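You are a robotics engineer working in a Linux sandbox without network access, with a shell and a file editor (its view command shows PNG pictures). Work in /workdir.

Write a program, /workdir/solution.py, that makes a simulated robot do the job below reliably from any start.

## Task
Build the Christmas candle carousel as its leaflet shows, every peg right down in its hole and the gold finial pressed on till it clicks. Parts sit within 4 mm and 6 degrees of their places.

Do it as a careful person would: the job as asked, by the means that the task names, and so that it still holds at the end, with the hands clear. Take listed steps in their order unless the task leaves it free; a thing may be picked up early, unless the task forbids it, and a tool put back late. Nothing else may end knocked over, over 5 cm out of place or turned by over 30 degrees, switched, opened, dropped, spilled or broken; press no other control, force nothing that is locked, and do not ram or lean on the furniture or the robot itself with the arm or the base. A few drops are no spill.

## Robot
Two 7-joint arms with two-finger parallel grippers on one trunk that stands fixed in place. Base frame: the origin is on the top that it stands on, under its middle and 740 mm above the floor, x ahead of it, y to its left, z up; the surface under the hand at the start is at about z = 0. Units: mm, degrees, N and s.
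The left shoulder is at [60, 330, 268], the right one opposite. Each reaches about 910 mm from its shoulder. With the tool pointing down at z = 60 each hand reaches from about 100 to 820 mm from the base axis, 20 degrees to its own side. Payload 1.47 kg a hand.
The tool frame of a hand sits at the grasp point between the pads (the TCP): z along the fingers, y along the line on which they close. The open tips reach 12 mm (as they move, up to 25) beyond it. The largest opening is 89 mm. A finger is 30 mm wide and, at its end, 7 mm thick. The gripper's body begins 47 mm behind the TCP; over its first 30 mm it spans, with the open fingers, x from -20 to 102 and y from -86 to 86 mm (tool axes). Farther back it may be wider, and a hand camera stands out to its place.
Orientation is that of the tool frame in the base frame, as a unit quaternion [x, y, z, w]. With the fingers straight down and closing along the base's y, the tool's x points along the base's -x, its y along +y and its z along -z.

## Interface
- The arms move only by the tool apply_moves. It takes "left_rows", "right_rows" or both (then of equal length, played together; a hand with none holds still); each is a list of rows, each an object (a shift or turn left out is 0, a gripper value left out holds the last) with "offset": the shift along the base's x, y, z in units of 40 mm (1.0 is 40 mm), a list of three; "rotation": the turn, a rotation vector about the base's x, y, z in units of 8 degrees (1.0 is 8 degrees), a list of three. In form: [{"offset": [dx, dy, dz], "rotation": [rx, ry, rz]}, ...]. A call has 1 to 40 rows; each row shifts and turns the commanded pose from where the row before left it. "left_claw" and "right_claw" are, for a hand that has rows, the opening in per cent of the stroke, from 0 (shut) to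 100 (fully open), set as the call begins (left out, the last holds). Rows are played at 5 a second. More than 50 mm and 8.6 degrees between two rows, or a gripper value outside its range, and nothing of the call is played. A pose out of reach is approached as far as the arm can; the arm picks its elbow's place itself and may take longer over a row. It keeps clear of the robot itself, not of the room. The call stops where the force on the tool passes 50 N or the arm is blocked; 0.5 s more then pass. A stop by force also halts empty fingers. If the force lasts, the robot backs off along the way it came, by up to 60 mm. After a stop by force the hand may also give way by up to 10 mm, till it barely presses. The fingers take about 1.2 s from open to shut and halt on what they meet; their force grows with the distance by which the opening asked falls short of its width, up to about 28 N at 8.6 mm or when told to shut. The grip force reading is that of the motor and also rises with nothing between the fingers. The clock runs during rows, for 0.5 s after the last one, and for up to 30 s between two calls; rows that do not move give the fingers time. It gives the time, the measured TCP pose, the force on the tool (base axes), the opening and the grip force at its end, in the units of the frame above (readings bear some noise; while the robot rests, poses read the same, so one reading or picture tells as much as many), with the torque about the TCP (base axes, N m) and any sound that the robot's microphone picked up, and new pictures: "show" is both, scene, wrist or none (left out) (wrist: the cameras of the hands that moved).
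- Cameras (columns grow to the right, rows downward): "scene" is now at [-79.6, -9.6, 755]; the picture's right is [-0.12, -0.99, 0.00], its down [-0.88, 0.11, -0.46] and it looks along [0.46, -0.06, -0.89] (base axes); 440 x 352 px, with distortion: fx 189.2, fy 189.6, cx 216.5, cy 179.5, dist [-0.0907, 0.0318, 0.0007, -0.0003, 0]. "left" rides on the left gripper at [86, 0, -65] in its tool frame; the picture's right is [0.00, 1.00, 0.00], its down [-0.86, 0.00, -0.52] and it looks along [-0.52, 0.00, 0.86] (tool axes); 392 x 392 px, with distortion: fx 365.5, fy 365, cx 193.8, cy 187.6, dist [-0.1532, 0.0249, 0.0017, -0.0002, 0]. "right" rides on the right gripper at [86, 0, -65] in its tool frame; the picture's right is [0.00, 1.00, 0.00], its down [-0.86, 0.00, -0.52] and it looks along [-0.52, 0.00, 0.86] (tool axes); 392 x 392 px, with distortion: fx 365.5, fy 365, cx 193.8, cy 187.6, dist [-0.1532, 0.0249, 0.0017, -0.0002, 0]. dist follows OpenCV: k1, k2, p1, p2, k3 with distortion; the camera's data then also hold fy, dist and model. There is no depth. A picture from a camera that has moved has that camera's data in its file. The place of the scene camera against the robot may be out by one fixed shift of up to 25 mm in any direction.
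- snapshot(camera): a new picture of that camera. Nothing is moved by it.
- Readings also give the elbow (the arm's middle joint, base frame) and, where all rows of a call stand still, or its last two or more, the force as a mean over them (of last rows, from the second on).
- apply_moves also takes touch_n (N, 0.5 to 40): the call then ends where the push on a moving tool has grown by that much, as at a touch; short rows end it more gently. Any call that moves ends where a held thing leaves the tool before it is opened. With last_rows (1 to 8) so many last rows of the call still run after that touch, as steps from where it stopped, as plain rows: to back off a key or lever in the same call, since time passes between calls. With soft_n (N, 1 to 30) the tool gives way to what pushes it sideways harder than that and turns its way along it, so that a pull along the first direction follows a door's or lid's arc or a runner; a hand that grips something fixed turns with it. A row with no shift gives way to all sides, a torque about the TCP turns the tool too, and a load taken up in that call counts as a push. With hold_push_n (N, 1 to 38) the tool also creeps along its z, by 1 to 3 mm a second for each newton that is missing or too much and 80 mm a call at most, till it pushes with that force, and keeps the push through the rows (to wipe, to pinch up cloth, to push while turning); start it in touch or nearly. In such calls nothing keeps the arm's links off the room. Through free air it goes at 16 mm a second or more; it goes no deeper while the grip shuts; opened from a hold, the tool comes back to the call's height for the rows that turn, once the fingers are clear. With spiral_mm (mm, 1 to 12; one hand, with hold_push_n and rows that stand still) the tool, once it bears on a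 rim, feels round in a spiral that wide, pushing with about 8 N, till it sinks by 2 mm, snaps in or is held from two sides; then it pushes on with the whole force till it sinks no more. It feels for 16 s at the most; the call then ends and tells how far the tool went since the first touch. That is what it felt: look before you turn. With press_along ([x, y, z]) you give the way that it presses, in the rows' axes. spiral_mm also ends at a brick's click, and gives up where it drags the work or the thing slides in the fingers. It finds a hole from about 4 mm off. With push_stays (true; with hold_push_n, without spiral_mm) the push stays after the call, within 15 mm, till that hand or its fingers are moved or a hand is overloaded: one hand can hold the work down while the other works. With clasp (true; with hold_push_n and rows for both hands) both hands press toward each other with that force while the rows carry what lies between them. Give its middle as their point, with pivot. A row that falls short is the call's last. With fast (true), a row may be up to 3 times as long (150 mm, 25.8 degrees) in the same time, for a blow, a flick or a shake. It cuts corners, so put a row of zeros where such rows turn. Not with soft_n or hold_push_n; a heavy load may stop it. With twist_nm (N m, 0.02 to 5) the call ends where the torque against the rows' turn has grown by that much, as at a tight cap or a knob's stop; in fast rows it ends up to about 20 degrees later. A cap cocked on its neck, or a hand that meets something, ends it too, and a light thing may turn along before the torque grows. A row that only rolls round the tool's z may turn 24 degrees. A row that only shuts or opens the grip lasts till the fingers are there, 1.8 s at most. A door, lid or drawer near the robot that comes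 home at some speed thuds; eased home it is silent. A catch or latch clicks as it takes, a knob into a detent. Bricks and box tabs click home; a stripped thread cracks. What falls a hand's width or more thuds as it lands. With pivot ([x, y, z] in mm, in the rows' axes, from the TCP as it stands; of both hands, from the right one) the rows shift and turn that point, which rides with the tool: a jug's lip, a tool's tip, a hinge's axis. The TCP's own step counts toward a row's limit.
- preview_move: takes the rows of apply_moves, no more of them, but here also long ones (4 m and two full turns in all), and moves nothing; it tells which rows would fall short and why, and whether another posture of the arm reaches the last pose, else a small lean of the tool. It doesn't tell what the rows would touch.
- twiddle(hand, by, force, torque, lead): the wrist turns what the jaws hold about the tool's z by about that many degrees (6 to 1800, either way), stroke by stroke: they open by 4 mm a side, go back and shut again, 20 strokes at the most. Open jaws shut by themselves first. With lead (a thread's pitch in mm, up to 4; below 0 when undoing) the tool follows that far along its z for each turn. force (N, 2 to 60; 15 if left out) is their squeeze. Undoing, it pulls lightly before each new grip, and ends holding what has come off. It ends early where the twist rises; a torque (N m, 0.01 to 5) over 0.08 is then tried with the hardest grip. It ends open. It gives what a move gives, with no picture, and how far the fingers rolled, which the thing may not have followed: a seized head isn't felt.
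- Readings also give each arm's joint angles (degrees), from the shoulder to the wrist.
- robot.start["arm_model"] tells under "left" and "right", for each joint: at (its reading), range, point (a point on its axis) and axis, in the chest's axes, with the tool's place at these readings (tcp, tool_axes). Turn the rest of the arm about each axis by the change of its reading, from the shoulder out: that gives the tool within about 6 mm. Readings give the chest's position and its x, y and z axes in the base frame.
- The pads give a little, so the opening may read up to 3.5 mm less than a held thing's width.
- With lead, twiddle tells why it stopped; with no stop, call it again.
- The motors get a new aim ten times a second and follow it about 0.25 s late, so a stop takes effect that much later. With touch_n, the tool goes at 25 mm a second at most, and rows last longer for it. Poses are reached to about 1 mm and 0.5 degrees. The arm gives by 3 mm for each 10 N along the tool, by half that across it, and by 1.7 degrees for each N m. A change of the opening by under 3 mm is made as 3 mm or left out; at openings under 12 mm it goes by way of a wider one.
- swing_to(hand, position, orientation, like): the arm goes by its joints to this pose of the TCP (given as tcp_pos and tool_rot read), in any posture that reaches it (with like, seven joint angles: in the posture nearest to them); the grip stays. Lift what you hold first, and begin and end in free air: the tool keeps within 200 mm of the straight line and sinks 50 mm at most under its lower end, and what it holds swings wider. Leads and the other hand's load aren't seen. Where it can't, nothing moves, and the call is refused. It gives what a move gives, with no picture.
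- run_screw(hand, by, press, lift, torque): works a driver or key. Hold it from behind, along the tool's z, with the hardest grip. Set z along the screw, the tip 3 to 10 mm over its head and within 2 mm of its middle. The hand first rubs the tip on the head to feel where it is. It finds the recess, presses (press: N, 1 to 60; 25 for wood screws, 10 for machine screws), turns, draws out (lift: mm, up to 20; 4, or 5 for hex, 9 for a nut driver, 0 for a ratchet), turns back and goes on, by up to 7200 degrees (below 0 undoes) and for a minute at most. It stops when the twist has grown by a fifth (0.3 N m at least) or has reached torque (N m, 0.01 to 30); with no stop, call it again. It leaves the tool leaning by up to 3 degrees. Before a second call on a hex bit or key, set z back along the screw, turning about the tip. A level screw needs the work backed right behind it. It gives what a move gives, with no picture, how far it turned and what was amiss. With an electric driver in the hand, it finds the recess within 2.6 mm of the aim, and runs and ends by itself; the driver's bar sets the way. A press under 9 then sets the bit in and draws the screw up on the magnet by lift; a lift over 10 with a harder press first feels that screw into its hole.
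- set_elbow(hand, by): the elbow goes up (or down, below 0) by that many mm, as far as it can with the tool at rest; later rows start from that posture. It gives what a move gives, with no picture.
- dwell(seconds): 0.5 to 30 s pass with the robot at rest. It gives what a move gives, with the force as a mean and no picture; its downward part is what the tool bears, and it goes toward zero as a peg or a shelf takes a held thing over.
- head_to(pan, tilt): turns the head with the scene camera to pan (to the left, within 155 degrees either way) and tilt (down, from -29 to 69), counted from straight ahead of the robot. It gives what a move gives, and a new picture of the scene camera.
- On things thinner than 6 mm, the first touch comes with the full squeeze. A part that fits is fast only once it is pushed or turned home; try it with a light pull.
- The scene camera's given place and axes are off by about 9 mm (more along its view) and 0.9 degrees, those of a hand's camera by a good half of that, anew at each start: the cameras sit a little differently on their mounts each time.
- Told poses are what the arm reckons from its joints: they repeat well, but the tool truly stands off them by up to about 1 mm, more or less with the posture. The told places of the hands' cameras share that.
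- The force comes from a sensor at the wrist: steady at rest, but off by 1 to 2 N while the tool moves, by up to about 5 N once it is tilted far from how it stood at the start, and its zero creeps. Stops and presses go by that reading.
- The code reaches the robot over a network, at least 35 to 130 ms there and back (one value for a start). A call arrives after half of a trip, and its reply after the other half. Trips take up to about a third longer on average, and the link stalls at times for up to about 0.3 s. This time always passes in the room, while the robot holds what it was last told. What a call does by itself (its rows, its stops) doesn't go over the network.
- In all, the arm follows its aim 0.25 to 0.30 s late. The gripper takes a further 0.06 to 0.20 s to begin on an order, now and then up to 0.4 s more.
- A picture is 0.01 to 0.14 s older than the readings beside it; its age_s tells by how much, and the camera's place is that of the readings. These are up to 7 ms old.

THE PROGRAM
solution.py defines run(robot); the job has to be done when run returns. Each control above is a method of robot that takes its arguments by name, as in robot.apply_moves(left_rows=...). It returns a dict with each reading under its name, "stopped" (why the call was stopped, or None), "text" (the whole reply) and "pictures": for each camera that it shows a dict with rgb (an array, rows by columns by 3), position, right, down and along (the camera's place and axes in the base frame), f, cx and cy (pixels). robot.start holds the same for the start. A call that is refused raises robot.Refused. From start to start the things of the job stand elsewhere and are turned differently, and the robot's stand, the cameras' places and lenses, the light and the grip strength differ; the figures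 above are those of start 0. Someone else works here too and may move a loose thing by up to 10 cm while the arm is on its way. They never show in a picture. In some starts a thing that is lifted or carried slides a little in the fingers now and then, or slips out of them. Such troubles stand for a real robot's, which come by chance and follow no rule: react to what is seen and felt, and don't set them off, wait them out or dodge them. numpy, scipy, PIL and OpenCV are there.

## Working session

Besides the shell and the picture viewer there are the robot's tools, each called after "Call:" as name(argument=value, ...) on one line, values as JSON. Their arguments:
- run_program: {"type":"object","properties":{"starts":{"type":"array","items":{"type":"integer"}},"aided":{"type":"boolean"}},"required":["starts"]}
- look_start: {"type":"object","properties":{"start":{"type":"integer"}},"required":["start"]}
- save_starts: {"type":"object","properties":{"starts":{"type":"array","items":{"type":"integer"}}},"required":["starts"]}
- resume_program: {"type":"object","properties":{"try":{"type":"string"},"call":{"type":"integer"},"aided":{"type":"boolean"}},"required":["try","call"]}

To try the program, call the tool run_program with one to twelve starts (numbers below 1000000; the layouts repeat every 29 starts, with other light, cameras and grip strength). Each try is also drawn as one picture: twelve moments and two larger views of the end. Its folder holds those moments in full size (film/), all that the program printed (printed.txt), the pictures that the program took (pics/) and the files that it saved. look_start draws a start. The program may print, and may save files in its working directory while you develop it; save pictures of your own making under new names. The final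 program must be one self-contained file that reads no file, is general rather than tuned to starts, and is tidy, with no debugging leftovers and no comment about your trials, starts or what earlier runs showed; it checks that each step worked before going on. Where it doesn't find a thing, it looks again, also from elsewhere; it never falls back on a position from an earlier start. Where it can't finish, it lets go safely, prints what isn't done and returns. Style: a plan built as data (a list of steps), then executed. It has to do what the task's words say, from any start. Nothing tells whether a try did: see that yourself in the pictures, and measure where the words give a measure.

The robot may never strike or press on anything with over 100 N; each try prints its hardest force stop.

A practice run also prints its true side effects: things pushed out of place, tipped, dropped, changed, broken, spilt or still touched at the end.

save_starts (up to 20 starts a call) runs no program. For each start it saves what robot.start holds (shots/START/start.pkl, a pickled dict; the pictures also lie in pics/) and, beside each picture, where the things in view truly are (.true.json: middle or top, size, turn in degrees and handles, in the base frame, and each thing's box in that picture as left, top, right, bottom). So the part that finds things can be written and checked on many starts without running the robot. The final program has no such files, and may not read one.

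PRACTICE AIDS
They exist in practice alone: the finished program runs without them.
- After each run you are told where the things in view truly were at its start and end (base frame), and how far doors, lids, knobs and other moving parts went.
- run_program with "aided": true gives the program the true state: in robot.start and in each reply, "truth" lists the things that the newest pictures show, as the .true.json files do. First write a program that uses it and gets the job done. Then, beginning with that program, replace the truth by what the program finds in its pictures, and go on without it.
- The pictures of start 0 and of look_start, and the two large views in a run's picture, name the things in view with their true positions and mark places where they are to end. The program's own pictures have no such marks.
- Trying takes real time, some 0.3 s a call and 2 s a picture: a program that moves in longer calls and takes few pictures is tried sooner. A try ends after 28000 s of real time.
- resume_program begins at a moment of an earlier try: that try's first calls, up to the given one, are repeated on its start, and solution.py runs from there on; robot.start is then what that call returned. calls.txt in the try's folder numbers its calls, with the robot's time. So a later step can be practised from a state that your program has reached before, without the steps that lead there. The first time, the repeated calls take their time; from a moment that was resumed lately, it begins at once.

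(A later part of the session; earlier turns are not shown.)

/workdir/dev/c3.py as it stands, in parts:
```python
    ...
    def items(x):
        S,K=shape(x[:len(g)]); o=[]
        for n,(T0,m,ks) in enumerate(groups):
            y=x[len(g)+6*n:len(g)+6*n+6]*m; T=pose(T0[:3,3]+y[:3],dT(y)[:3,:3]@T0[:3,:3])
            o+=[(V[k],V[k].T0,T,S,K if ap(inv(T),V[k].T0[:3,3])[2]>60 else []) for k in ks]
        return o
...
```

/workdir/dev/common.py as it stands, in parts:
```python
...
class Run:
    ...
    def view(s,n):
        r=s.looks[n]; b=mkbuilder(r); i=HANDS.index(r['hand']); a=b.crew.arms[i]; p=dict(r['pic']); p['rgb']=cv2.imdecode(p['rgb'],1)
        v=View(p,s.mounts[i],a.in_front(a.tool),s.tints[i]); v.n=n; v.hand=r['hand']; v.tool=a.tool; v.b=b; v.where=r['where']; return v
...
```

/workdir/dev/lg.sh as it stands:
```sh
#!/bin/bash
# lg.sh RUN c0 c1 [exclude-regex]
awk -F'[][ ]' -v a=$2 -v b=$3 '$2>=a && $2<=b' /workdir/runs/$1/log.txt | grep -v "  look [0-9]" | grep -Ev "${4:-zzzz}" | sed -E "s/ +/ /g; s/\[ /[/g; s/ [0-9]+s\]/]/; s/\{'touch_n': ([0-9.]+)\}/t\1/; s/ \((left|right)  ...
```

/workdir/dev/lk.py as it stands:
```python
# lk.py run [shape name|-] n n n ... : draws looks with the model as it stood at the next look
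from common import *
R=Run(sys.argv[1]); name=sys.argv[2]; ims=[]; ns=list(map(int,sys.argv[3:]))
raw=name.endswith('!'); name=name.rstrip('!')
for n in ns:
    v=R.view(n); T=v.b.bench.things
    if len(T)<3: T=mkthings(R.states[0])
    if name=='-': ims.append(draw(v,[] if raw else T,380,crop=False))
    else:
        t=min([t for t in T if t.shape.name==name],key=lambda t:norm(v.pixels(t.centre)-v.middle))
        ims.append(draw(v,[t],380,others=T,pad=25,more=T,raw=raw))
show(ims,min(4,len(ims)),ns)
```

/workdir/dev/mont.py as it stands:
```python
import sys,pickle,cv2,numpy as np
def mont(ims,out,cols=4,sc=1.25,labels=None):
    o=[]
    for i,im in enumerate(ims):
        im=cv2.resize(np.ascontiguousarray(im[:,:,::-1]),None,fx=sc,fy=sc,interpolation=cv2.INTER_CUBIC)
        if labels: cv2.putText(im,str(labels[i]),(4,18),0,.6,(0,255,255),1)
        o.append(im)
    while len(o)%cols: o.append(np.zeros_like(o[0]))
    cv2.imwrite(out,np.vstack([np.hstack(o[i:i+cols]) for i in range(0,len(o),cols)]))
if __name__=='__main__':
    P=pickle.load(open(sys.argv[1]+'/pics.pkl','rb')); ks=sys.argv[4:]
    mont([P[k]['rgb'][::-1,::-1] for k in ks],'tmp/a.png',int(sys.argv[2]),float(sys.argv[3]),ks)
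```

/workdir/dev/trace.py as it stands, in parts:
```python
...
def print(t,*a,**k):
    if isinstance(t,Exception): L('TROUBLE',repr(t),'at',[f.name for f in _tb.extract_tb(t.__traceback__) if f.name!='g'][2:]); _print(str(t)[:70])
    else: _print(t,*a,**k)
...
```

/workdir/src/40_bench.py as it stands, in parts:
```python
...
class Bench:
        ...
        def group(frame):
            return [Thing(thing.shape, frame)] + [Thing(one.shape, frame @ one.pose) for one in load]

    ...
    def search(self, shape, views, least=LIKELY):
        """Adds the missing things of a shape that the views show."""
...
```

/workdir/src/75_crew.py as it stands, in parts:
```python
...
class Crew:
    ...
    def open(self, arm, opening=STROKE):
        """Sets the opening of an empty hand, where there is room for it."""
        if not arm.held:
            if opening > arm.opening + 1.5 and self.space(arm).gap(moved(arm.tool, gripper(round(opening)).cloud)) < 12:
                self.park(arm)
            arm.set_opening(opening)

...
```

```bash
cd /workdir && cat > dev/stat1.py <<'E'
import re,sys,glob,collections,numpy as np
H=collections.defaultdict(list); A=collections.defaultdict(list); deep=[]
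for f in sorted(sum([glob.glob(f'runs/{r}_start*/log.txt') for r in sys.argv[1:]],[])):
    name=None; seq=[]
    for l in open(f):
        m=re.search(r'measure (.*?) \[',l)
        if m: name=m.group(1)
        m=re.search(r"\[(\d+) .*    at \[(.*?)\] (touch)? *\{'touch_n': ([\d.]+)",l)
        if m and float(m.group(4))!=4: seq.append((float(m.group(4)),float(m.group(2).split()[2]),bool(m.group(3)),int(m.group(1))))
        if ('SEATED' in l or 'TROUBLE' in l) and seq:
            n=sum(s[0]==2.5 for s in seq); A[name].append(n)
            if 'SEATED' in l: H[name].append(seq[-1][1])
            for a,b in zip(seq,seq[1:]+[None]):
                if a[0]==7 and (b or 'TROUBLE' in l): deep.append((f[5:-8],name,a))
            seq=[]
for k in H: print(k,len(H[k]),np.percentile(H[k],[0,5,25,50,75,95,100]).round(1),dict(sorted(collections.Counter(A[k]).items())))
for d in deep: print(d)
E
python3 dev/stat1.py 017 020 021
```

```text
turntable 35 [-0.6 -0.4 -0.2  0.   0.1  0.3  0.9] {1: 34, 2: 1}
fir tree 65 [-1.4 -1.  -0.7 -0.2  0.1  4.   5.3] {1: 65}
toadstool 31 [-0.7 -0.6 -0.2  0.   0.2  0.4  0.6] {1: 31}
pillar 95 [-2.7 -1.1 -0.6 -0.3  0.1  0.5  0.9] {1: 96, 3: 1, 9: 2, 10: 1}
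candle 91 [-6.5 -1.  -0.7 -0.4 -0.1  0.4  0.9] {1: 88, 2: 1, 3: 1, 5: 2}
crown 30 [-1.  -0.8 -0.6 -0.3 -0.2  0.   0.1] {1: 29, 2: 1}
spindle 30 [-2.2 -1.1 -0.4 -0.2 -0.1  0.5  1.2] {1: 30}
hub 30 [-0.2 -0.1  0.2  0.5  0.6  0.9  1.6] {1: 29, 2: 1}
finial 30 [1.2 1.2 1.4 1.6 1.9 2.6 4.5] {1: 28, 4: 1, 10: 1}
vane 168 [-2.3 -1.5 -0.   0.3  0.7  1.   2.7] {1: 168, 2: 1}
('017_start17', 'candle', (7.0, 11.8, True, 312))
('017_start17', 'candle', (7.0, 11.5, True, 320))
('017_start17', 'candle', (7.0, 11.8, True, 330))
('017_start17', 'candle', (7.0, 11.9, True, 340))
('020_start2', 'candle', (7.0, 8.8, True, 301))
('020_start2', 'candle', (7.0, 8.7, True, 311))
('020_start2', 'candle', (7.0, 8.6, True, 319))
('020_start2', 'candle', (7.0, 10.3, True, 329))
('021_start14', 'candle', (7.0, 0.1, True, 288))
('021_start18', 'candle', (7.0, 11.5, True, 382))
('021_start40', 'hub', (7.0, 17.6, True, 480))
('021_start40', 'vane', (7.0, 3.2, True, 610))
('021_start40', 'pillar', (7.0, 8.5, True, 784))
('021_start40', 'pillar', (7.0, 7.9, True, 1193))
('021_start40', 'pillar', (7.0, 8.1, True, 1203))
('021_start40', 'pillar', (7.0, 7.5, True, 1213))
('021_start40', 'pillar', (7.0, 6.3, True, 1223))
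('021_start40', 'pillar', (7.0, 7.2, True, 1233))
('021_start40', 'pillar', (7.0, 7.6, True, 1243))
('021_start40', 'pillar', (7.0, 9.3, True, 1253))
('021_start40', 'pillar', (7.0, 6.5, True, 1281))
('021_start40', 'pillar', (7.0, 3.4, True, 1290))
```

```bash
cd /workdir && X='settle|look/look'; W=150 dev/lg.sh 021_start18 372 394 "$X"; echo; W=150 dev/lg.sh 021_start14 279 302 "$X"; echo;  W=150 dev/lg.sh 021_start40 472 491 "$X"
```

```text
[372] . glide r [368. -40. 108.2] F [1. 0.2 -1.1] w 13.6 t4 
[372] at [-0. -0.4 27.2 -0.3 0.2 0.2] t4
[373] . post_onlooker/look r [368.2 -40.1 108.4] F [1.1 0.2 -1.1] w 13.6 {'show': 'wrist'} 
[374] . post_onlooker/close_view/view_from/travel/swing l [365.7 116.4 141.2] F [1.4 0.1 -1.7] w 88.8 
[375] . post_onlooker/close_view/view_from/look l [366.3 116.8 141.7] F [1.1 0.3 -1.8] w 88.8 {'show': 'wrist'} 
[375] refit base [97, 98] 0.69 d [-0.2 0.2 -0.4 0.1 0.1 -0. ] -> [312. 30.9 -0.4 38.6 0. 0.1]
[375] gauge candle [97, 98] True 0.75 dgrip [0.3 0.1 -0.1 -0. -0.8 0. ]
[375] measure candle [97, 98] True 0.75 dgrip [0.3 0.1 -0.1 -0. -0.8 0. ]
[376] . glide r [366.4 -38.9 100.3] F [0.9 0.5 -1. ] w 13.6 
[376] at [-0.9 0.3 19.8 0.4 -0. 0.2] {}
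[379] at [0.1 -0.3 17.4 -0.2 -0.2 -0.3] {}
[380] . push_in/glide r [367.4 -39. 92.2] F [0.6 0. -0.9] w 13.6 t2.5 STOP row 10
[380] at [0.2 0.1 11.7 0.3 -0.1 0.2] touch t2.5
[381] . push_in/glide r [367.4 -39. 92.2] F [0.7 0. -0.9] w 13.6 t3 STOP row 3
[381] at [0.2 0.1 11.7 0.3 -0.1 0.2] touch t3
[382] . push_in/glide r [367.4 -39.1 92. ] F [0.9 -0.2 -1.3] w 13.6 t7 STOP row 3
[382] at [0.2 -0. 11.5 0.3 -0.1 0.2] touch t7
[383] . glide r [368. -39.1 101.3] F [0.7 0.3 -0.9] w 13.6 
[383] at [1. 0. 20.8 0.4 -0.3 0.2] {}
[385] refit base [99, 100] 0.69 d [-0. -0.1 -0.1 -0. 0. -0. ] -> [312. 30.8 -0.5 38.6 0. 0.1]
[385] gauge candle [99, 100] True 0.73 dgrip [0.1 -0.2 0.3 -0.1 0.4 0. ]
[385] measure candle [99, 100] True 0.73 dgrip [0.1 -0.2 0.3 -0.1 0.4 0. ]
[386] . glide r [366.7 -38.9 100.9] F [0.7 0.2 -0.8] w 13.6 
[386] at [-0.9 0.4 20.2 -0. 0.3 0.2] {}
[389] at [0.2 0.2 17.6 -0. -0.1 -0.1] {}
[390] . push_in/glide r [366.7 -39.9 89.1] F [1.8 0.2 -1.6] w 13.6 t2.5 
[390] at [-0.3 -0.7 8.4 -0.1 -0.2 -0.1] t2.5
[391] . push_in/glide r [367.4 -39.3 80.5] F [0.4 0.1 -0.2] w 13.6 t3 STOP row 6
[391] at [-0.3 -0.1 -0.2 -0.1 0.4 0. ] touch t3
[392] . release/let_go/set_opening r [367.4 -39.3 80.5] F [0.6 0.5 -0.8] w 23.6 {'right_claw': 26.51685393258427} 
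[393] . release/glide r [375.8 -56.2 143. ] F [0.8 0.2 -0.9] w 23.6 

[279] . post_onlooker/look r [362.8 -36.9 101.8] F [0.4 0.1 -0.9] w 13.6 {'show': 'wrist'} 
[280] . post_onlooker/close_view/view_from/travel/swing l [419.4 59.3 131.9] F [-0.8 -3.9 -0.8] w 88.7 
[281] . post_onlooker/close_view/view_from/look l [419.5 59.6 132.2] F [-0.8 -3.9 -0.7] w 88.7 {'show': 'wrist'} 
[281] refit base [65, 66] 0.73 d [0.1 -0.1 -0.4 -0.2 0. 0.1] -> [319.1 -114.2 -0.4 30.6 0.1 -0.1]
[281] gauge candle [65, 66] True 0.8 dgrip [-1.4 -0.3 2.7 0.1 1.7 0. ]
[281] measure candle [65, 66] True 0.8 dgrip [-1.4 -0.3 2.7 0.1 1.7 0. ]
[282] . glide r [362.2 -38.9 96.1] F [0.1 0.2 -0.8] w 13.6 
[282] at [-0. 0.4 20. -0. 0.2 0.3] {}
[285] at [-0.3 -0.9 17. -0.3 0.1 -0.2] {}
[286] . push_in/glide r [362.2 -38.9 84.4] F [0.2 -0.5 -0.4] w 13.6 t2.5 STOP row 9
[286] at [0.1 0.1 8.3 -0.3 0.1 0.3] touch t2.5
[287] . push_in/glide r [362.3 -39.3 81.9] F [0.4 -0.7 -0.5] w 13.6 t3 STOP row 3
[287] at [0.1 0.1 5.8 0.2 0.1 0.3] touch t3
[288] . push_in/glide r [361.6 -38.8 76.2] F [0.2 -1. -0.2] w 13.6 t7 STOP row 6
[288] at [-0.1 0.2 0.1 -0.2 -0.3 0. ] touch t7
[289] . release/let_go/set_opening r [361.6 -38.8 76.2] F [0.2 -0.3 -0.5] w 23.5 {'right_claw': 26.51685393258427} 
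[290] . release/glide r [362. -38.5 140.7] F [0.8 -0.1 -0.6] w 23.5 
[292] refit base [67, 68] 0.65 d [0.1 0.4 0. 0. 0. 0.2] -> [319.1 -113.8 -0.4 30.8 0.1 -0.1]
[292] refit candle [67, 68] 0.87 d [-0.6 -1.9 4.4 1. -0.3 0. ] -> [360.6 -40.6 15. 30.8 -0.6 0.6]
[292] TROUBLE Trouble('the carousel looks wrong after setting the candle') at ['advance', 'add_part', 'fit_in', 'release']
[293] . recover/audit/look_at_carousel/park/travel/swing l [264.8 482.9 440.9] F [0.2 -0.3 0. ] w 88.7 
[294] . recover/audit/look_at_carousel/open/set_opening r [361.9 -38.5 140.4] F [0.7 -0.1 -0.8] w 88.7 {'right_claw': 100.0} 
[295] . recover/audit/look_at_carousel/view_from/travel/glide r [361.3 -39.4 181.3] F [0.2 0.6 -0.9] w 88.7 
[296] . recover/audit/look_at_carousel/view_from/travel/swing r [248.6 -5.5 225.2] F [0.6 0.1 -0.6] w 88.7 
[297] . recover/audit/look_at_carousel/view_from/travel/swing r [159.8 -12.5 273.3] F [0.2 -0.1 -0.6] w 88.7 
[298] . recover/audit/look_at_carousel/view_from/look r [159.7 -12.4 273.4] F [0.3 -0.1 -0.6] w 88.7 {'show': 'wrist'} 
[299] . recover/audit/look_at_carousel/view_from/travel/glide r [210.2 -202.3 302.5] F [0.3 -0.6 -0.5] w 88.7 
[300] . recover/audit/look_at_carousel/view_from/look r [210.2 -202.2 302.5] F [0.3 -0.3 -0.4] w 88.7 {'show': 'wrist'} 
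[301] . recover/audit/look_at_carousel/view_from/travel/swing r [252.3 -217.7 322.9] F [0. -0.2 -0.7] w 88.7 
[302] . recover/audit/look_at_carousel/view_from/travel/swing r [390.1 -282.6 273.6] F [0.1 0.4 -0.3] w 88.7 

[472] . post_onlooker/close_view/view_from/travel/swing r [363.3 -269.3 459.1] F [-0.9 -0.4 0.3] w 88.5 
[473] . post_onlooker/close_view/view_from/travel/swing r [215.6 -23.9 502.7] F [-1.6 0.3 -0.2] w 88.5 
[474] . post_onlooker/close_view/view_from/travel/glide r [269.8 76.5 313.3] F [-1.6 0. 0.1] w 88.5 
[475] . post_onlooker/close_view/view_from/look r [269.7 76.4 313.1] F [-1.7 -0.1 -0.1] w 88.5 {'show': 'wrist'} 
[475] refit crown [99, 100] 0.79 d [-0.2 -0.1 0.5 0.4 0. -0. ] -> [349.5 158.4 141.2 33.1 -0.1 0.3]
[475] refit spindle [99, 100] 0.88 d [-0.3 0.4 -0.1 -0.4 -0.4 -0. ] -> [348.9 159.2 46.1 33.1 -0.3 -0.2]
[475] gauge hub [99, 100] True 0.62 dgrip [-0.3 0.8 -0.6 -2.5 0.3 -0.4]
[475] measure hub [99, 100] True 0.62 dgrip [-0.3 0.8 -0.6 -2.5 0.3 -0.4]
[476] . glide l [348. 157.7 255.6] F [0.4 0.5 -0.5] w 58.0 
[476] at [0.2 -0.2 39.2 0.2 0.1 -0.2] {}
[477] at [0. 0. 36.9 0.2 0.1 -0.2] {}
[478] . push_in/glide l [347.7 158.2 243.5] F [0.5 0.6 -0.3] w 58.0 t2.5 
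[478] at [0. 0.1 27. -0.4 -0.2 0.1] t2.5
[479] . push_in/glide l [347.6 158.1 234.8] F [0.5 0.6 -0.3] w 58.0 t3 STOP row 6
[479] at [-0.1 0. 18.3 -0.4 -0.2 0.1] touch t3
[480] . push_in/glide l [347.4 158.1 234.1] F [0.6 0.6 -0.4] w 58.0 t7 STOP row 4
[480] at [-0.2 0. 17.6 -0.3 -0.3 0.1] touch t7
[481] . glide l [347.8 158.1 255.9] F [0.6 0.6 -0.5] w 58.0 
[481] at [0.1 0.3 39.5 0.2 -0.1 0.1] {}
[483] refit crown [101, 102] 0.79 d [0.1 0.1 0. -0.1 -0. 0. ] -> [349.6 158.5 141.2 33.2 -0.1 0.2]
[483] refit spindle [101, 102] 0.84 d [0.1 0.1 -0.1 -0.1 0. -0. ] -> [349.1 159.3 46. 33.2 -0.2 -0.3]
[483] gauge hub [101, 102] True 0.75 dgrip [0.8 -0.3 -0.4 2. 0. 0.2]
[483] measure hub [101, 102] True 0.75 dgrip [0.8 -0.3 -0.4 2. 0. 0.2]
[484] . glide l [347.1 159.3 255.5] F [0.3 0.4 -0.6] w 58.0 
[484] at [-0.9 -0.1 39.6 0. 0.1 -0. ] {}
[486] at [-0.1 0.2 36.3 0.1 0. -0. ] {}
[487] . push_in/glide l [347.5 159.6 243.4] F [0.7 0.5 -0.5] w 58.0 t2.5 
[487] at [-0.3 -0. 27.5 -0.4 -0.2 -0. ] t2.5
[488] . push_in/glide l [347.8 159.9 217.5] F [0.6 0.3 0.6] w 58.0 t3 STOP row 16
[488] at [-0.1 0.5 1.6 0.1 0. -0. ] touch t3
[489] . push_in/glide l [348.2 159.8 217.5] F [0.5 0.5 1.1] w 58.0 t7 STOP row 4
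[489] at [0.2 0.4 1.6 0. 0.1 -0. ] touch t7
[490] . release/let_go/set_opening l [348.1 159.8 217.4] F [0.5 0.6 0. ] w 67.5 {'left_claw': 76.40449438202248} 
[491] . release/glide l [346.8 159.7 282.9] F [0.6 0.8 -0.2] w 67.5 
```

```bash
cd /workdir && grep "choose vane" runs/021_start40/log.txt | head -3 | cut -c1-330; cat src/70_grasps.py; grep -n "def gripper_boxes" -B8 -A32 src/20_shapes.py
```

```text
[179 364s] choose vane [387.4 310.5  26.2   1.4  -1.3   1.1] turn-relay 1.3 s -> ('left', 'cost', 3.0, 'grasp', [15.0, 0.0, 26.4, 0.0, 0.0, 180.0], 'take', [-178.6, 1.3, -1.1], 'leave', [193.2, -193.7, 40.5, 180.0, -11.0, 15.0], 'goal', [0.0, 11.0, -15.0], 9, 5, 0)
[554 1059s] choose vane [380.1 526.1  26.    1.3  -0.8   0.1] firm-direct 1.2 s -> ('left', 'cost', 2.0, 'grasp', [17.0, 0.0, 29.6, 0.0, 15.0, 180.0], 'take', [-178.7, -14.2, -0.1], 'leave', [384.4, 146.4, 243.6, 154.7, -14.9, 1.0], 'goal', [-25.0, -0.1, -1.0], 9, 5, 0)
[583 1109s] choose vane [382.4 472.1  26.3   1.4  -0.9   0.3] firm-direct 1.0 s -> ('left', 'cost', 2.0, 'grasp', [15.0, 0.0, 26.4, 0.0, 0.0, 180.0], 'take', [-178.6, 0.9, -0.3], 'leave', [383.0, 175.6, 240.1, -151.7, -0.5, -1.9], 'goal', [28.3, 0.5, 1.9], 9, 5, 0)


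# ---------------------------------------------------------------- grasps

BACK_OFF = 65.0

# Width between the pads, and the height on the upright part that they reach down to.
UPRIGHT_GRIPS = {TURNTABLE: (26, 15), TREE: (28, 14.5), TOADSTOOL: (29.6, 21.5), PILLAR: (17.3, 102), CANDLE: (14, 41),
                 CROWN: (30, 12.5), SPINDLE: (12, 129), HUB: (58, 4), FINIAL: (22, 15)}
# Heights on the axis of a lying part at which slanted pads may begin.
SLANTED_GRIPS = {TREE: (18, 20.5), TOADSTOOL: (24, 28), PILLAR: (113,), CANDLE: (52,), SPINDLE: (134,), FINIAL: (17.5,)}


@dataclass(eq=False)
class Grasp:
    """The tool's pose in the part's frame, and the opening when it is shut."""
    frame: np.ndarray
    width: float
    cost: float


def holds_clear(grasp, shape):
    """Whether nothing but the pads' faces would touch the part."""
    return box_distance(gripper_boxes(grasp.width, grasp.width + 8), moved(inv(grasp.frame), shape.cloud)).min() > -0.9


def lowest_of_hand(tools, width):
    return (tools[..., 2, :3] @ box_corners(gripper_boxes(width, width + 6)).T).min(-1) + tools[..., 2, 3]


def grasp_by_corner(at, width, lean, corner, cost):
    """The grasp that leans about the y axis of a frame and has the pads' lower corner at this x and z."""
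    side = 1 if lean >= 0 else -1
    frame = at @ shift(side * corner[0], 0, corner[1]) @ turn("y", lean) @ DOWN @ shift(16 * side, 0, -fingertip(width))
    return Grasp(frame, width, cost)


def grasps_from_above(at, width, floor, leans, cost=0.0):
    for lean, shallower in product(leans, (0, 2.5)):
        across = np.interp(abs(lean), (0, 15, 30, 60, 90), (16, 11, 7, 0, -5))
        yield grasp_by_corner(at, width, lean, (across, floor + shallower), cost + abs(lean) / 20 + shallower)


def slanted_grasps(shape):
    width = UPRIGHT_GRIPS[shape][0]
    for lean, start, spare in product((-55, -45, -35, 35, 45, 55), SLANTED_GRIPS[shape], (1.3, 2.7, 4.2, 6)):
        beyond, slant = width / 2 - spare, np.radians(abs(lean))
        if beyond > 3.5:
            lower = 32 - beyond / np.cos(slant)
            corner = lower * np.cos(slant), start - lower * np.sin(slant)
            yield grasp_by_corner(np.eye(4), width, lean, corner, spare / 2 + start - SLANTED_GRIPS[shape][0])


def both_ways_round(grasps):
    return [Grasp(grasp.frame @ turn("z", flip), grasp.width, grasp.cost) for grasp in grasps for flip in (0, 180)]


def grasps_on_peg():
    """Grasps on a vane's peg, from its end and from its sides, that stay clear of the bar."""
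    for lean, side, shallower in product((0, 15, 30, 45, 60, 75, 90, 94, 98), (-1, 1), (0, 1, 2)):
        corner = np.interp(lean, (0, 15, 30, 60, 90), (15, 10, 6, -1, -3.2)) + shallower, np.interp(lean, (90, 98), (3, 4.5))
        yield grasp_by_corner(turn("x", 180) @ turn("z", 90), 8, side * lean, corner, shallower + abs(lean - 90) / 25)


@lru_cache(maxsize=None)
def usual_grasps(shape, lying, turning):
    """The grasps for a part that stands or lies; for turning it over there are more."""
    if shape is VANE:
        found = [grasp for x in (15, 9) for grasp in grasps_from_above(shift(x), 12, 1.5, range(-30, 31, 15), 3 - x / 5)]
        if turning:
            for roll in (-90, 90):
                found += grasps_from_above(shift(22, 0, 6.6) @ turn("x", roll), 13.2, -4, range(-30, 31, 15))
            found += grasps_on_peg()
            for roll in (-150, -130, -40, 25, 40, 55, 120):
                width = 12 * abs(np.cos(np.radians(roll))) + 13.2 * abs(np.sin(np.radians(roll)))
                found += grasps_from_above(shift(17, 0, 6.6) @ turn("x", roll), width, -6.5, (-30, -15, 0, 15, 30), 8)
    elif lying and shape in SLANTED_GRIPS:
        found = list(slanted_grasps(shape))
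        if turning:
            width = UPRIGHT_GRIPS[shape][0]
            found += grasps_from_above(shift(z=SLANTED_GRIPS[shape][0] + 4) @ turn("y", 90), width, -width / 4, (0,))
    else:
        found = list(grasps_from_above(np.eye(4), *UPRIGHT_GRIPS[shape], range(-45, 46, 15)))
    found = [grasp for grasp in found if holds_clear(grasp, shape)]
    if shape is VANE:
        return both_ways_round(found)
    return [Grasp(turn("z", spin) @ grasp.frame, grasp.width, grasp.cost) for grasp in found for spin in range(0, 360, 15)]


def firm_grasps(thing):
    return usual_grasps(thing.shape, thing.lying, False)


def turning_grasps(thing):
    return usual_grasps(thing.shape, thing.lying, True)


def peg_grasps(vane):
    return both_ways_round(grasp for grasp in grasps_on_peg() if holds_clear(grasp, vane.shape))


def pinch(shape, tips):
    """The grasp with the pads' tips at this frame, if they bear on opposite points that lie well inside them; or None."""
    local = moved(inv(tips), shape.cloud)
    inside = np.minimum(16 - np.abs(local[:, 0]), -local[:, 2])
    between = local[inside > 3]
    width = np.ptp(between[:, 1]) if len(between) else 0
    if not 6 < width < 75 or np.ptp(local[inside > -2, 1]) > width + 0.8:
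        return None
    low, high = (between[side * between[:, 1] > (side * between[:, 1]).max() - 0.3].mean(0) for side in (-1, 1))
    skew, middle = angle_between(high - low, np.eye(3)[1]), (low + high) / 2
    frame = tips @ shift(0, middle[1], -fingertip(width))
    if skew > 22 or not holds_clear(Grasp(frame, width, 0), shape):
        return None
    return Grasp(frame, round(width), skew / 6 + norm(moved(tips, middle) - shape.centre) / 8 + max(0, 6 + middle[2]) / 2)


def makeshift_grasps(thing):
    """Grasps from all sides, picked at random, for a thing that is hemmed in."""
    chance, found = np.random.default_rng(), []
    lengthwise = turn("y", 90 * (thing.shape is VANE))
    for _ in takewhile(lambda _: len(found) < 2500, range(40000)):
        (spin, lean), cant = chance.uniform(-180, 180, 2), chance.choice((0, 0, 0, -10, 10, -20, 20, 90))
        axes = lengthwise @ turn("z", spin) @ turn("x", cant) @ turn("y", lean)
        for _ in range(5 * ((thing.pose @ axes)[2, 2] < -0.45)):
            beside = shift(chance.uniform(-13, 13), 0, chance.uniform(3, 14))
            grasp = pinch(thing.shape, pose(chance.choice(thing.shape.cloud)) @ axes @ beside)
            if grasp and lowest_of_hand(thing.pose @ grasp.frame, grasp.width) > 1:
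                found.append(Grasp(grasp.frame, grasp.width, grasp.cost + min(abs(cant), 40) / 8))
    return found


@dataclass(eq=False)
class Transfer:
    """How a hand takes a thing and where it sets it. The fingers open by so much a side at either end."""
    arm: Arm
    thing: Thing
    grasp: Grasp
    goal: np.ndarray
    take_clearance: float
    leave_clearance: float
    short: float
    cost: float


def repetition(arm, tools):
    """A cost for tool poses that are like those which the arm has tried to no avail."""
    offs = [(tools - tried)[..., :3, :] ** 2 for tried in arm.tried]
    return sum((off[..., 3].sum(-1) < 50 ** 2) * (0.7 + 3 * np.exp(-4 * off[..., :3].sum((-1, -2)))) for off in offs)


def awkwardness(arm, tools, width):
    """A quick cost for tool poses; it is endless where they lean too far or meet the mat."""
    tilt = np.degrees(np.arccos(np.clip(-tools[..., 2, 2], -1, 1)))
    reach = norm((tools[..., :3, 3] - 240 * tools[..., :3, 2] - arm.shoulder)[..., :2], axis=-1)
    cost = (tilt / 35) ** 2 + ((reach - 400) / 220) ** 2 + repetition(arm, tools)
    return np.where((tilt < 65) & (lowest_of_hand(tools, width) > 1) & (reach < 730), cost, np.inf)


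def unhandiness(space, thing):
    """A quick cost for taking a thing as it lies, so that it can be seated."""
    choice = firm_grasps(thing)
    tools = thing.pose @ np.array([grasp.frame for grasp in choice])
    cost = awkwardness(space.arm, tools, choice[0].width)
    wrists = (tools[:, :3, 3] - 170 * tools[:, :3, 2])[np.isfinite(cost)]
    room = np.minimum(space.tree.query(wrists, distance_upper_bound=100)[0], 100)
    return (cost[np.isfinite(cost)] + (100 - room) / 8).min(initial=np.inf)


def finger_room(space, tool, width, clearances):
    """How far the fingers can open there with the way back free, and a cost for the tightness; or None."""
    best = None
    for clearance in clearances:
        boxes = gripper_boxes(width, min(STROKE, width + 2 * clearance))
        boxes[:, 0, 2] -= BACK_OFF
        gaps = space.box_gaps(tool, boxes)
        tips, body = gaps[:4].min(), gaps[4:].min()
        if tips < 0.9 or body < 3:
            break
        cost = 0.3 * max(0, 5 - tips) + 0.2 * max(0, 16 - body) + 0.25 * (clearances[-1] - clearance)
        best = min(best or (cost, clearance), (cost, clearance))
    return best


def room_to_take(space, thing, grasp, above):
    tool = thing.pose @ grasp.frame
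    room = finger_room(space, tool, grasp.width, (2.5, 5, 9))
    shut = gripper_boxes(grasp.width, grasp.width)
    if room and all(space.box_gaps(shift(z=z) @ tool, shut).min() > 1 for z in (20, above)):
        for posture in space.postures([tool @ shift(z=-BACK_OFF), tool, shift(z=above) @ tool]):
            return room[0] + space.strain(posture[None])[0], room[1]
    return None


def can_take(space, thing, above):
    """Whether the space's arm has room for a sound grasp on the thing."""
    return any(grasp.cost + awkwardness(space.arm, thing.pose @ grasp.frame, grasp.width) < 8
               and room_to_take(space, thing, grasp, above) for grasp in turning_grasps(thing))


def room_to_leave(space, tool, width, above, shorts):
    """As finger_room, and how far short of the goal the thing has to be let go."""
    for short in shorts:
        at = shift(z=short) @ tool
        room = finger_room(space, at, width, (2.5, 5))
        if room:
            if all(space.box_gaps(shift(z=z) @ tool, gripper_boxes(width, width)).min() > 2 for z in (20, above)):
                for posture in space.postures([shift(z=above) @ tool, at, at @ shift(z=-BACK_OFF)]):
                    return room[0] + 0.6 * short + space.strain(posture[None])[0], room[1], short
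            break
    return None


def best_transfer(space, thing, choice, goals, above, shorts, limit):
    """The best way for the space's arm to bring the thing to one of the goals, each a cost and a pose; or None."""
    arm, frames = space.arm, np.array([grasp.frame for grasp in choice])
    takes, leaves = thing.pose @ frames, np.array([goal for _, goal in goals]) @ frames[:, None]
    costs = np.add.outer([grasp.cost for grasp in choice], [cost for cost, _ in goals])
    costs = costs + 0.1 * (3 - (takes[:, None, :3, :3] * leaves[..., :3, :3]).sum((2, 3)))
    for width in {grasp.width for grasp in choice}:
        rows = np.array([grasp.width == width for grasp in choice])
        costs[rows] += awkwardness(arm, leaves[rows], width)
        if not arm.held:
            costs[rows] += awkwardness(arm, takes[rows], width)[:, None]
    taking, leaving, best = {0: (0, 0)} if arm.held else {}, {}, None
    for row, column in zip(*np.unravel_index(np.argsort(costs, axis=None), costs.shape)):
        effort = len(taking) + len(leaving)
        if costs[row, column] + effort / 40 * (best is not None) >= limit or effort > 600 + len(choice):
            break
        grasp, key = choice[row], (leaves[row, column] * (20, 20, 20, 1)).round().astype(int).tobytes()
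        if row not in taking and leaving.get(key, True):
            taking[row] = room_to_take(space, thing, grasp, above)
        if key not in leaving and taking.get(row):
            leaving[key] = room_to_leave(space, leaves[row, column], grasp.width, above, shorts)
        if taking.get(row) and leaving.get(key):
            cost = costs[row, column] + taking[row][0] + leaving[key][0]
            if cost < limit:
                limit, best = cost, Transfer(arm, thing, grasp, goals[column][1], taking[row][1], *leaving[key][1:], cost)
    return best
237-def finger_boxes(opening):
238-    """Pad and backing of both fingers, each as its lowest and highest corner."""
239-    half, tip = opening / 2, fingertip(opening)
240-    one = np.array([[(-16, half, tip - 40), (16, half + 6.5, tip)],
241-                    [(-10, half + 6.5, tip - 54), (10, half + 14, tip - 8)]])
242-    return np.vstack([one, np.sort(one * (1, -1, 1), axis=1)])
243-
244-
245:def gripper_boxes(narrow, wide):
246-    """The room that the gripper takes while its opening goes from narrow to wide."""
247-    ends = np.array([finger_boxes(narrow), finger_boxes(wide)])
248-    half, tip = wide / 2, fingertip(narrow)
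249-    links = np.array([[(-15, narrow / 2 + 3, -80), (15, half + 22, tip - 40)],
250-                      [(-12, half + 22, -80), (12, half + 34, tip - 50)],
251-                      [(-8, half + 34, -90), (8, 56 + 0.36 * wide, tip - 58)]])
252-    body = np.array([[(-29, -53, -85), (29, 53, -47)], [(-38, -52, -155), (38, 52, -85)],
253-                     [(77, -16, -99), (110, 16, -64)], [(38, -8, -126), (84, 8, -86)]])
254-    return np.vstack([np.stack([ends[:, :, 0].min(0), ends[:, :, 1].max(0)], axis=1),
255-                      links, np.sort(links * (1, -1, 1), axis=1), body])
256-
257-
258-@lru_cache(maxsize=None)
259-def fingers(opening):
260-    return Shape("fingers", 360, [Solid("black", box(*corners.T.ravel())) for corners in finger_boxes(opening)], step=3)
261-
262-
263-@lru_cache(maxsize=None)
264-def gripper(opening):
265-    solids = [Solid("black", box(*corners.T.ravel())) for corners in gripper_boxes(opening, opening)]
266-    return Shape("gripper", 360, solids, step=12)
267-
268-
269-def box_corners(boxes):
270-    return np.array([corner for low, high in boxes for corner in product(*zip(low, high))])
271-
272-
273-def box_distance(boxes, points):
274-    """Distance of each point from each box, as boxes by points; below zero inside."""
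275-    beyond = np.abs(points - boxes.mean(1)[:, None]) - (boxes[:, 1] - boxes[:, 0])[:, None] / 2
276-    outside = np.maximum(beyond, 0)
277-    return np.sqrt(np.einsum("bpi,bpi->bp", outside, outside)) + np.minimum(beyond.max(2), 0)
```

```bash
cd /workdir/dev && cat common.py | head -60 && cat > t31.py <<'E'
from common import *
R=Run('021_start40'); ims=[]
for n,box in ((125,(90,150,260,320)),(127,(90,130,260,300)),(126,(110,30,280,200))):
    v=R.view(n); im=cv2.imdecode(R.looks[n]['pic']['rgb'],1) if isinstance(R.looks,dict) else cv2.imdecode([l for l in R.looks if l['n']==n][0]['pic']['rgb'],1)
    ims.append(cv2.resize(im[box[1]:box[3],box[0]:box[2]],(500,500),interpolation=cv2.INTER_CUBIC))
cv2.imwrite('/workdir/tmp/a.png',np.hstack(ims)[...,::-1])
E
python3 t31.py
```

```text
import pickle,time,glob,sys,json,os
sys.path.insert(0,'/workdir/dev')
from mont import mont
for _f in sorted(glob.glob('/workdir/src/*.py')): exec(compile(open(_f).read(),_f,'exec'))
np.set_printoptions(precision=2,suppress=True,linewidth=170)
def toolpose(read,h): return pose(read[h+'_tcp_pos'],Rotation.from_quat(read[h+'_tool_rot']).as_matrix())
def load(run,mounts=None):
    P=pickle.load(open(f'/workdir/runs/{run}/pics.pkl','rb')); V={}
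    if mounts is None:
        cal=pickle.load(open('/workdir/tmp/cal0.pkl','rb')); mounts={h:motion(cal[h[0].upper()]) for h in HANDS}; mounts['scene']=np.eye(4)
    for k,p in P.items():
        h=p.get('hand') or ('right' if k.startswith(('baseR','cr','rack')) else 'left')
        v=View(p,mounts[h]); v.hand=h; v.read=p.get('read')
        if h!='scene':
            v.tool=toolpose(v.read,h) if v.read else v.told@inv(CAMERA)
            v.in_front=[Thing(fingers(round(v.read[h+'_gripper_width']) if v.read else 89),v.tool)]
        V[k]=v
    return V,mounts
def draw(v,things,size=400,crop=True,others=(),gamma=.8,pad=10,more=(),raw=False):
    uv=[v.pixels(outline(v,t.shape,t.pose,[o for o in list(others)+list(things) if o is not t])[0]) for t in things]
    al=np.vstack(uv+[np.zeros((0,2))])
    if crop and len(al): lo,hi=al.min(0),al.max(0); c=(lo+hi)/2; h=(hi-lo).max()/2+pad
    else: c=v.middle; h=v.size.max()/2-14
    sc=size/2/h*(1 if v.size[0]!=v.size[1] else -1)
    A=np.array([[sc,0,size/2-sc*c[0]],[0,sc,size/2-sc*c[1]]])
    im=(255*(cv2.warpAffine(v.image,A,(size,size),flags=cv2.INTER_CUBIC).clip(0,255)/255)**gamma).astype(np.uint8)
    uv+=[v.pixels(outline(v,t.shape,t.pose,[o for o in more if o is not t])[0]) for t in more if t not in things]
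    if raw: return im
    for u,col in zip(uv,[(0,255,255),(255,0,255),(0,255,0),(80,120,255)]*20):
        for p in u@A[:,:2].T+A[:,2]: cv2.circle(im,(int(p[0]*16),int(p[1]*16)),12,col,-1,cv2.LINE_AA,4)
    return im
def show(ims,cols=4,labels=None,out='/workdir/tmp/a.png'): mont(ims,out,cols,1,labels)
def desc(T): return np.r_[T[:3,3],Rotation.from_matrix(T[:3,:3]).as_euler('ZYX',degrees=True)].round(1)
NAMES={'carousel base':BASE,'round turntable':TURNTABLE,'toadstool':TOADSTOOL,'fir tree':TREE,'turned pillar':PILLAR,'candle':CANDLE,'three-cornered crown':CROWN,'long spindle':SPINDLE,'fan hub':HUB,'fan vane':VANE}
def truth(start):
    T={}
    for f in glob.glob(f'/workdir/shots/{start}/pics/*.true.json'):
        for t in json.load(open(f))['things']: T[(t['name'],tuple(t['centre']))]=t
    out=[]
    for t in T.values():
        s=NAMES.get(t['name'])
        if s and t['tilt']<3: out.append(Thing(s,shift(*t['centre'])@turn('z',t['yaw'])@shift(*-s.centre)))
    return out
def fit(S,P,vs,spread,others=(),hinge=None): return fitted(Thing(S,P),vs,spread,others,hinge)
def sup(v,S,F,o=()): return edge_support(v,Thing(S,F),o)[0]
SH={s.name:s for s in list(globals().values()) if isinstance(s,Shape)}
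def stream(f):
    out=[]; f=open(f,'rb')
    while True:
        try: out.append(pickle.load(f))
        except Exception: return out
def mkthings(rec):
    T=[Thing(SH[n],p.copy(),None,m) for n,p,h,m in rec['things']]
    for t,(n,p,h,m) in zip(T,rec['things']): t.home=None if h is None else T[h]
    return T
class FakeRobot:
    class Refused(Exception): pass
    def __init__(s,read): s.start=read
    def preview_move(s,**k): return dict(text="every row is in reach")
def mkbuilder(rec):
```

View /workdir/tmp/a.png

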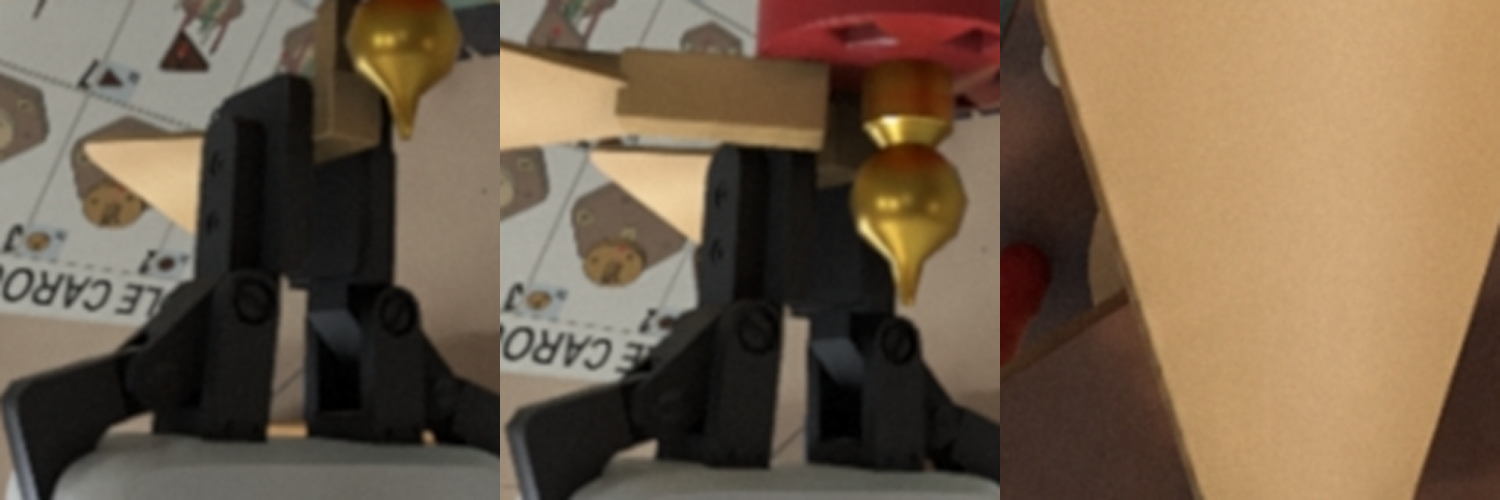

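```bash
cd /workdir && cat > dev/stat2.py <<'E'
import re,sys,glob,collections,numpy as np
H=collections.defaultdict(list)
for f in sorted(sum([glob.glob(f'runs/{r}_start*/log.txt') for r in sys.argv[1:]],[])):
    for l in open(f):
        m=re.search(r'SEATED (.*?) (\[.*?\])',l)
        if m: H[m.group(1)].append(eval(m.group(2)))
for k in H:
    a=np.array(H[k]); print(k,len(a),'z',np.percentile(a[:,2],[0,5,50,95,99,100]).round(1),'xy',np.percentile(np.hypot(a[:,0],a[:,1]),[50,95,100]).round(1),'tilt',np.percentile(np.hypot(a[:,3],a[:,4]),[50,95,100]).round(1))
E
python3 dev/stat2.py 020 021; cd dev; python3 lk.py 021_start14 'candle!' 65 66 67 68 69 70 71; cat ../src/65_space.py | sed -n 1,95p
```

```text
turntable 24 z [-0.2 -0.2 -0.   0.2  0.2  0.2] xy [0.3 0.6 0.6] tilt [0.1 0.3 0.4]
fir tree 48 z [-0.3 -0.1  0.2  0.4  0.6  0.7] xy [0.3 0.6 1.2] tilt [0.3 0.7 1. ]
toadstool 24 z [0.  0.  0.1 0.3 0.4 0.4] xy [0.4 0.7 0.7] tilt [0.4 0.9 1. ]
pillar 74 z [-1.6 -1.1  0.   1.1  2.1  3.3] xy [0.4 1.  2.1] tilt [0.3 0.7 0.8]
candle 70 z [-2.4 -0.9  0.1  0.7  1.   1.1] xy [0.5 1.9 2.6] tilt [0.4 1.  1.3]
crown 23 z [-0.9 -0.9 -0.4 -0.1 -0.1 -0.1] xy [0.5 1.1 1.4] tilt [0.1 0.4 0.5]
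spindle 23 z [-1.2 -1.   0.   0.7  0.7  0.7] xy [0.6 1.2 1.2] tilt [0.3 0.6 0.9]
hub 23 z [-0.6 -0.4 -0.1  0.4  0.4  0.4] xy [0.4 0.6 0.7] tilt [0.4 0.6 0.6]
finial 23 z [0.8 0.9 1.4 1.6 1.6 1.6] xy [0.3 0.6 0.6] tilt [0.5 1.1 2. ]
vane 127 z [-1.1 -0.3  0.2  0.9  1.1  1.9] xy [0.4 0.8 1.1] tilt [0.6 2.1 2.6]


# ---------------------------------------------------------------- free room and ways through it

class Space:
    """The room that one arm has among the things, with the other arm in any of some postures."""

    def __init__(self, arm, things, other_postures, floor):
        self.arm, self.chain, self.floor, other = arm, arm.chain, floor, arm.other
        self.things = things + [Thing(gripper(round(other.opening)), tool) for tool in other.chain.tool_at(other_postures)]
        self.points = np.vstack([thing.cloud for thing in self.things])
        self.tree = cKDTree(self.points)
        self.other_balls = other.balls(other_postures).reshape(-1, 3)
        self.other_radius = np.tile(RADIUS, len(other_postures))

    def gap(self, points, enough=40.0):
        """How near the points come to the things."""
        return min(enough, self.tree.query(points, distance_upper_bound=enough)[0].min())

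    def box_gaps(self, tool, boxes, enough=25.0):
        """How near each box of the tool comes to the things and the mat."""
        local = moved(inv(tool), self.points)
        local = local[((local > boxes[:, 0].min(0) - enough) & (local < boxes[:, 1].max(0) + enough)).all(1)]
        corners = moved(tool, box_corners(boxes))
        depths = corners[:, 2].copy()
        for thing in self.things:
            if norm(corners - thing.centre, axis=1).min() < thing.shape.radius:
                inside = thing.shape.solids[0].depth_of(moved(inv(thing.pose), corners))
                depths = np.where(inside < 3, np.minimum(inside, depths), depths)
        return np.minimum(box_distance(boxes, local).min(1, initial=enough), depths.reshape(-1, 8).min(1))

    def arm_gaps(self, postures, berth=15):
        """For each posture, the room that the links have to spare, giving the other arm a berth."""
        balls, tools = self.arm.balls(postures), inv(self.chain.tool_at(postures))
        outer, wrist, trunk = LINK >= 2, LINK >= 5, LINK <= 1
        things = np.minimum(self.tree.query(balls[:, outer], distance_upper_bound=140)[0], balls[:, outer, 2] - 30)
        other = norm(balls[:, :, None] - self.other_balls, axis=-1) - RADIUS[:, None] - self.other_radius
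        own = norm(balls[:, wrist, None] - balls[:, None, trunk], axis=-1) - RADIUS[wrist, None] - RADIUS[trunk]
        around = np.concatenate([balls[:, LINK <= 2], np.tile(self.other_balls, (len(balls), 1, 1))], axis=1)
        local = np.einsum("nij,nkj->nki", tools[:, :3, :3], around) + tools[:, None, :3, 3]
        hand = box_distance(gripper_boxes(0, 60), local.reshape(-1, 3)).min(0).reshape(around.shape[:2])
        return np.min([(things - RADIUS[outer]).min(1) - 15, other.min((1, 2)) - berth, own.min((1, 2)) - 28,
                       (hand - np.r_[RADIUS[LINK <= 2] + 17, self.other_radius + berth]).min(1) - 15], axis=0)

    def followed(self, posture, stops):
        """The postures in which the arm goes straight from stop to stop, or None where it can't."""
        stops = [self.chain.tool_at(posture), *stops]
        path = self.chain.follow(posture, [step for leg in zip(stops, stops[1:]) for step in line(*leg, 25.0)])
        if path is not None and self.chain.slack(path).min() > min(4, self.chain.slack(posture) - 1):
            if self.arm_gaps(path).min() > min(0, self.arm_gaps(posture[None])[0] - 1):
                return path
        return None

    def strain(self, postures):
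        """How awkward the postures are: a low elbow, joints near their ends, a straight or flipped wrist."""
        elbows = self.arm.balls(postures)[:, LINK == 3, 2].mean(1)
        ends = np.maximum(0, 30 - self.chain.slack(postures)) / 15
        return np.maximum(0, 540 - elbows) / 100 + ends + np.maximum(0, 35 - postures[:, 5]) / 25 + (postures[:, 2] / 90) ** 2

    def postures(self, stops, count=1):
        """Easy postures at the first stop from which the arm can go on through the others.

        For a single stop, as for a look, the wrist isn't flipped.
        """
        found = self.chain.postures(stops[0])
        flipped = (found[:, 5] < 10) | (np.abs(found[:, 4]) > 110)
        found = found[(self.chain.slack(found) > 7) & (~flipped | (len(stops) > 1))]
        if len(found):
            gaps = self.arm_gaps(found)
            cost = self.strain(found) + np.abs(found - self.arm.joints).max(1) / 250 - np.minimum(gaps, 30) / 30
            found = found[gaps > 0][np.argsort(cost[gaps > 0])]
        good = []
        for _ in range(count + 3):
            if len(found) and len(good) < count:
                if len(stops) == 1 or self.followed(found[0], stops[1:]) is not None:
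                    good.append(found[0])
                found = found[np.abs(found - found[0]).max(1) > 25]
        return good

    def carries(self, path, margin, floor=0.0):
        """Whether the hand and its load keep the margin from all things, and above the floor, along the postures."""
        cloud = gripper(round(self.arm.opening)).cloud
        if self.arm.held:
            load = self.arm.held.shape.cloud
            cloud = np.vstack([cloud, moved(self.arm.grip, load[::1 + len(load) // 400])])
        points = np.array([moved(tool, cloud) for tool in self.chain.tool_at(path)])
        lowest = points[..., 2].min(1)
        return lowest.min() > min(floor, lowest[0] - 5, lowest[-1] - 5) and self.gap(points, margin) >= margin

    def exits(self, posture):
        """Postures in free air that a straight move reaches from this one, the lowest first."""
        tool, found = self.chain.tool_at(posture), []
        away = unit((tool[:3, 3] - self.arm.shoulder) * (1, 1, 0))
        for distance in (0, 40, 90, 150, 220, 300, 380):
            for direction in (UP, UP + 0.6 * away, UP - 0.6 * away, -tool[:3, 2], away) if distance else (UP,):
```

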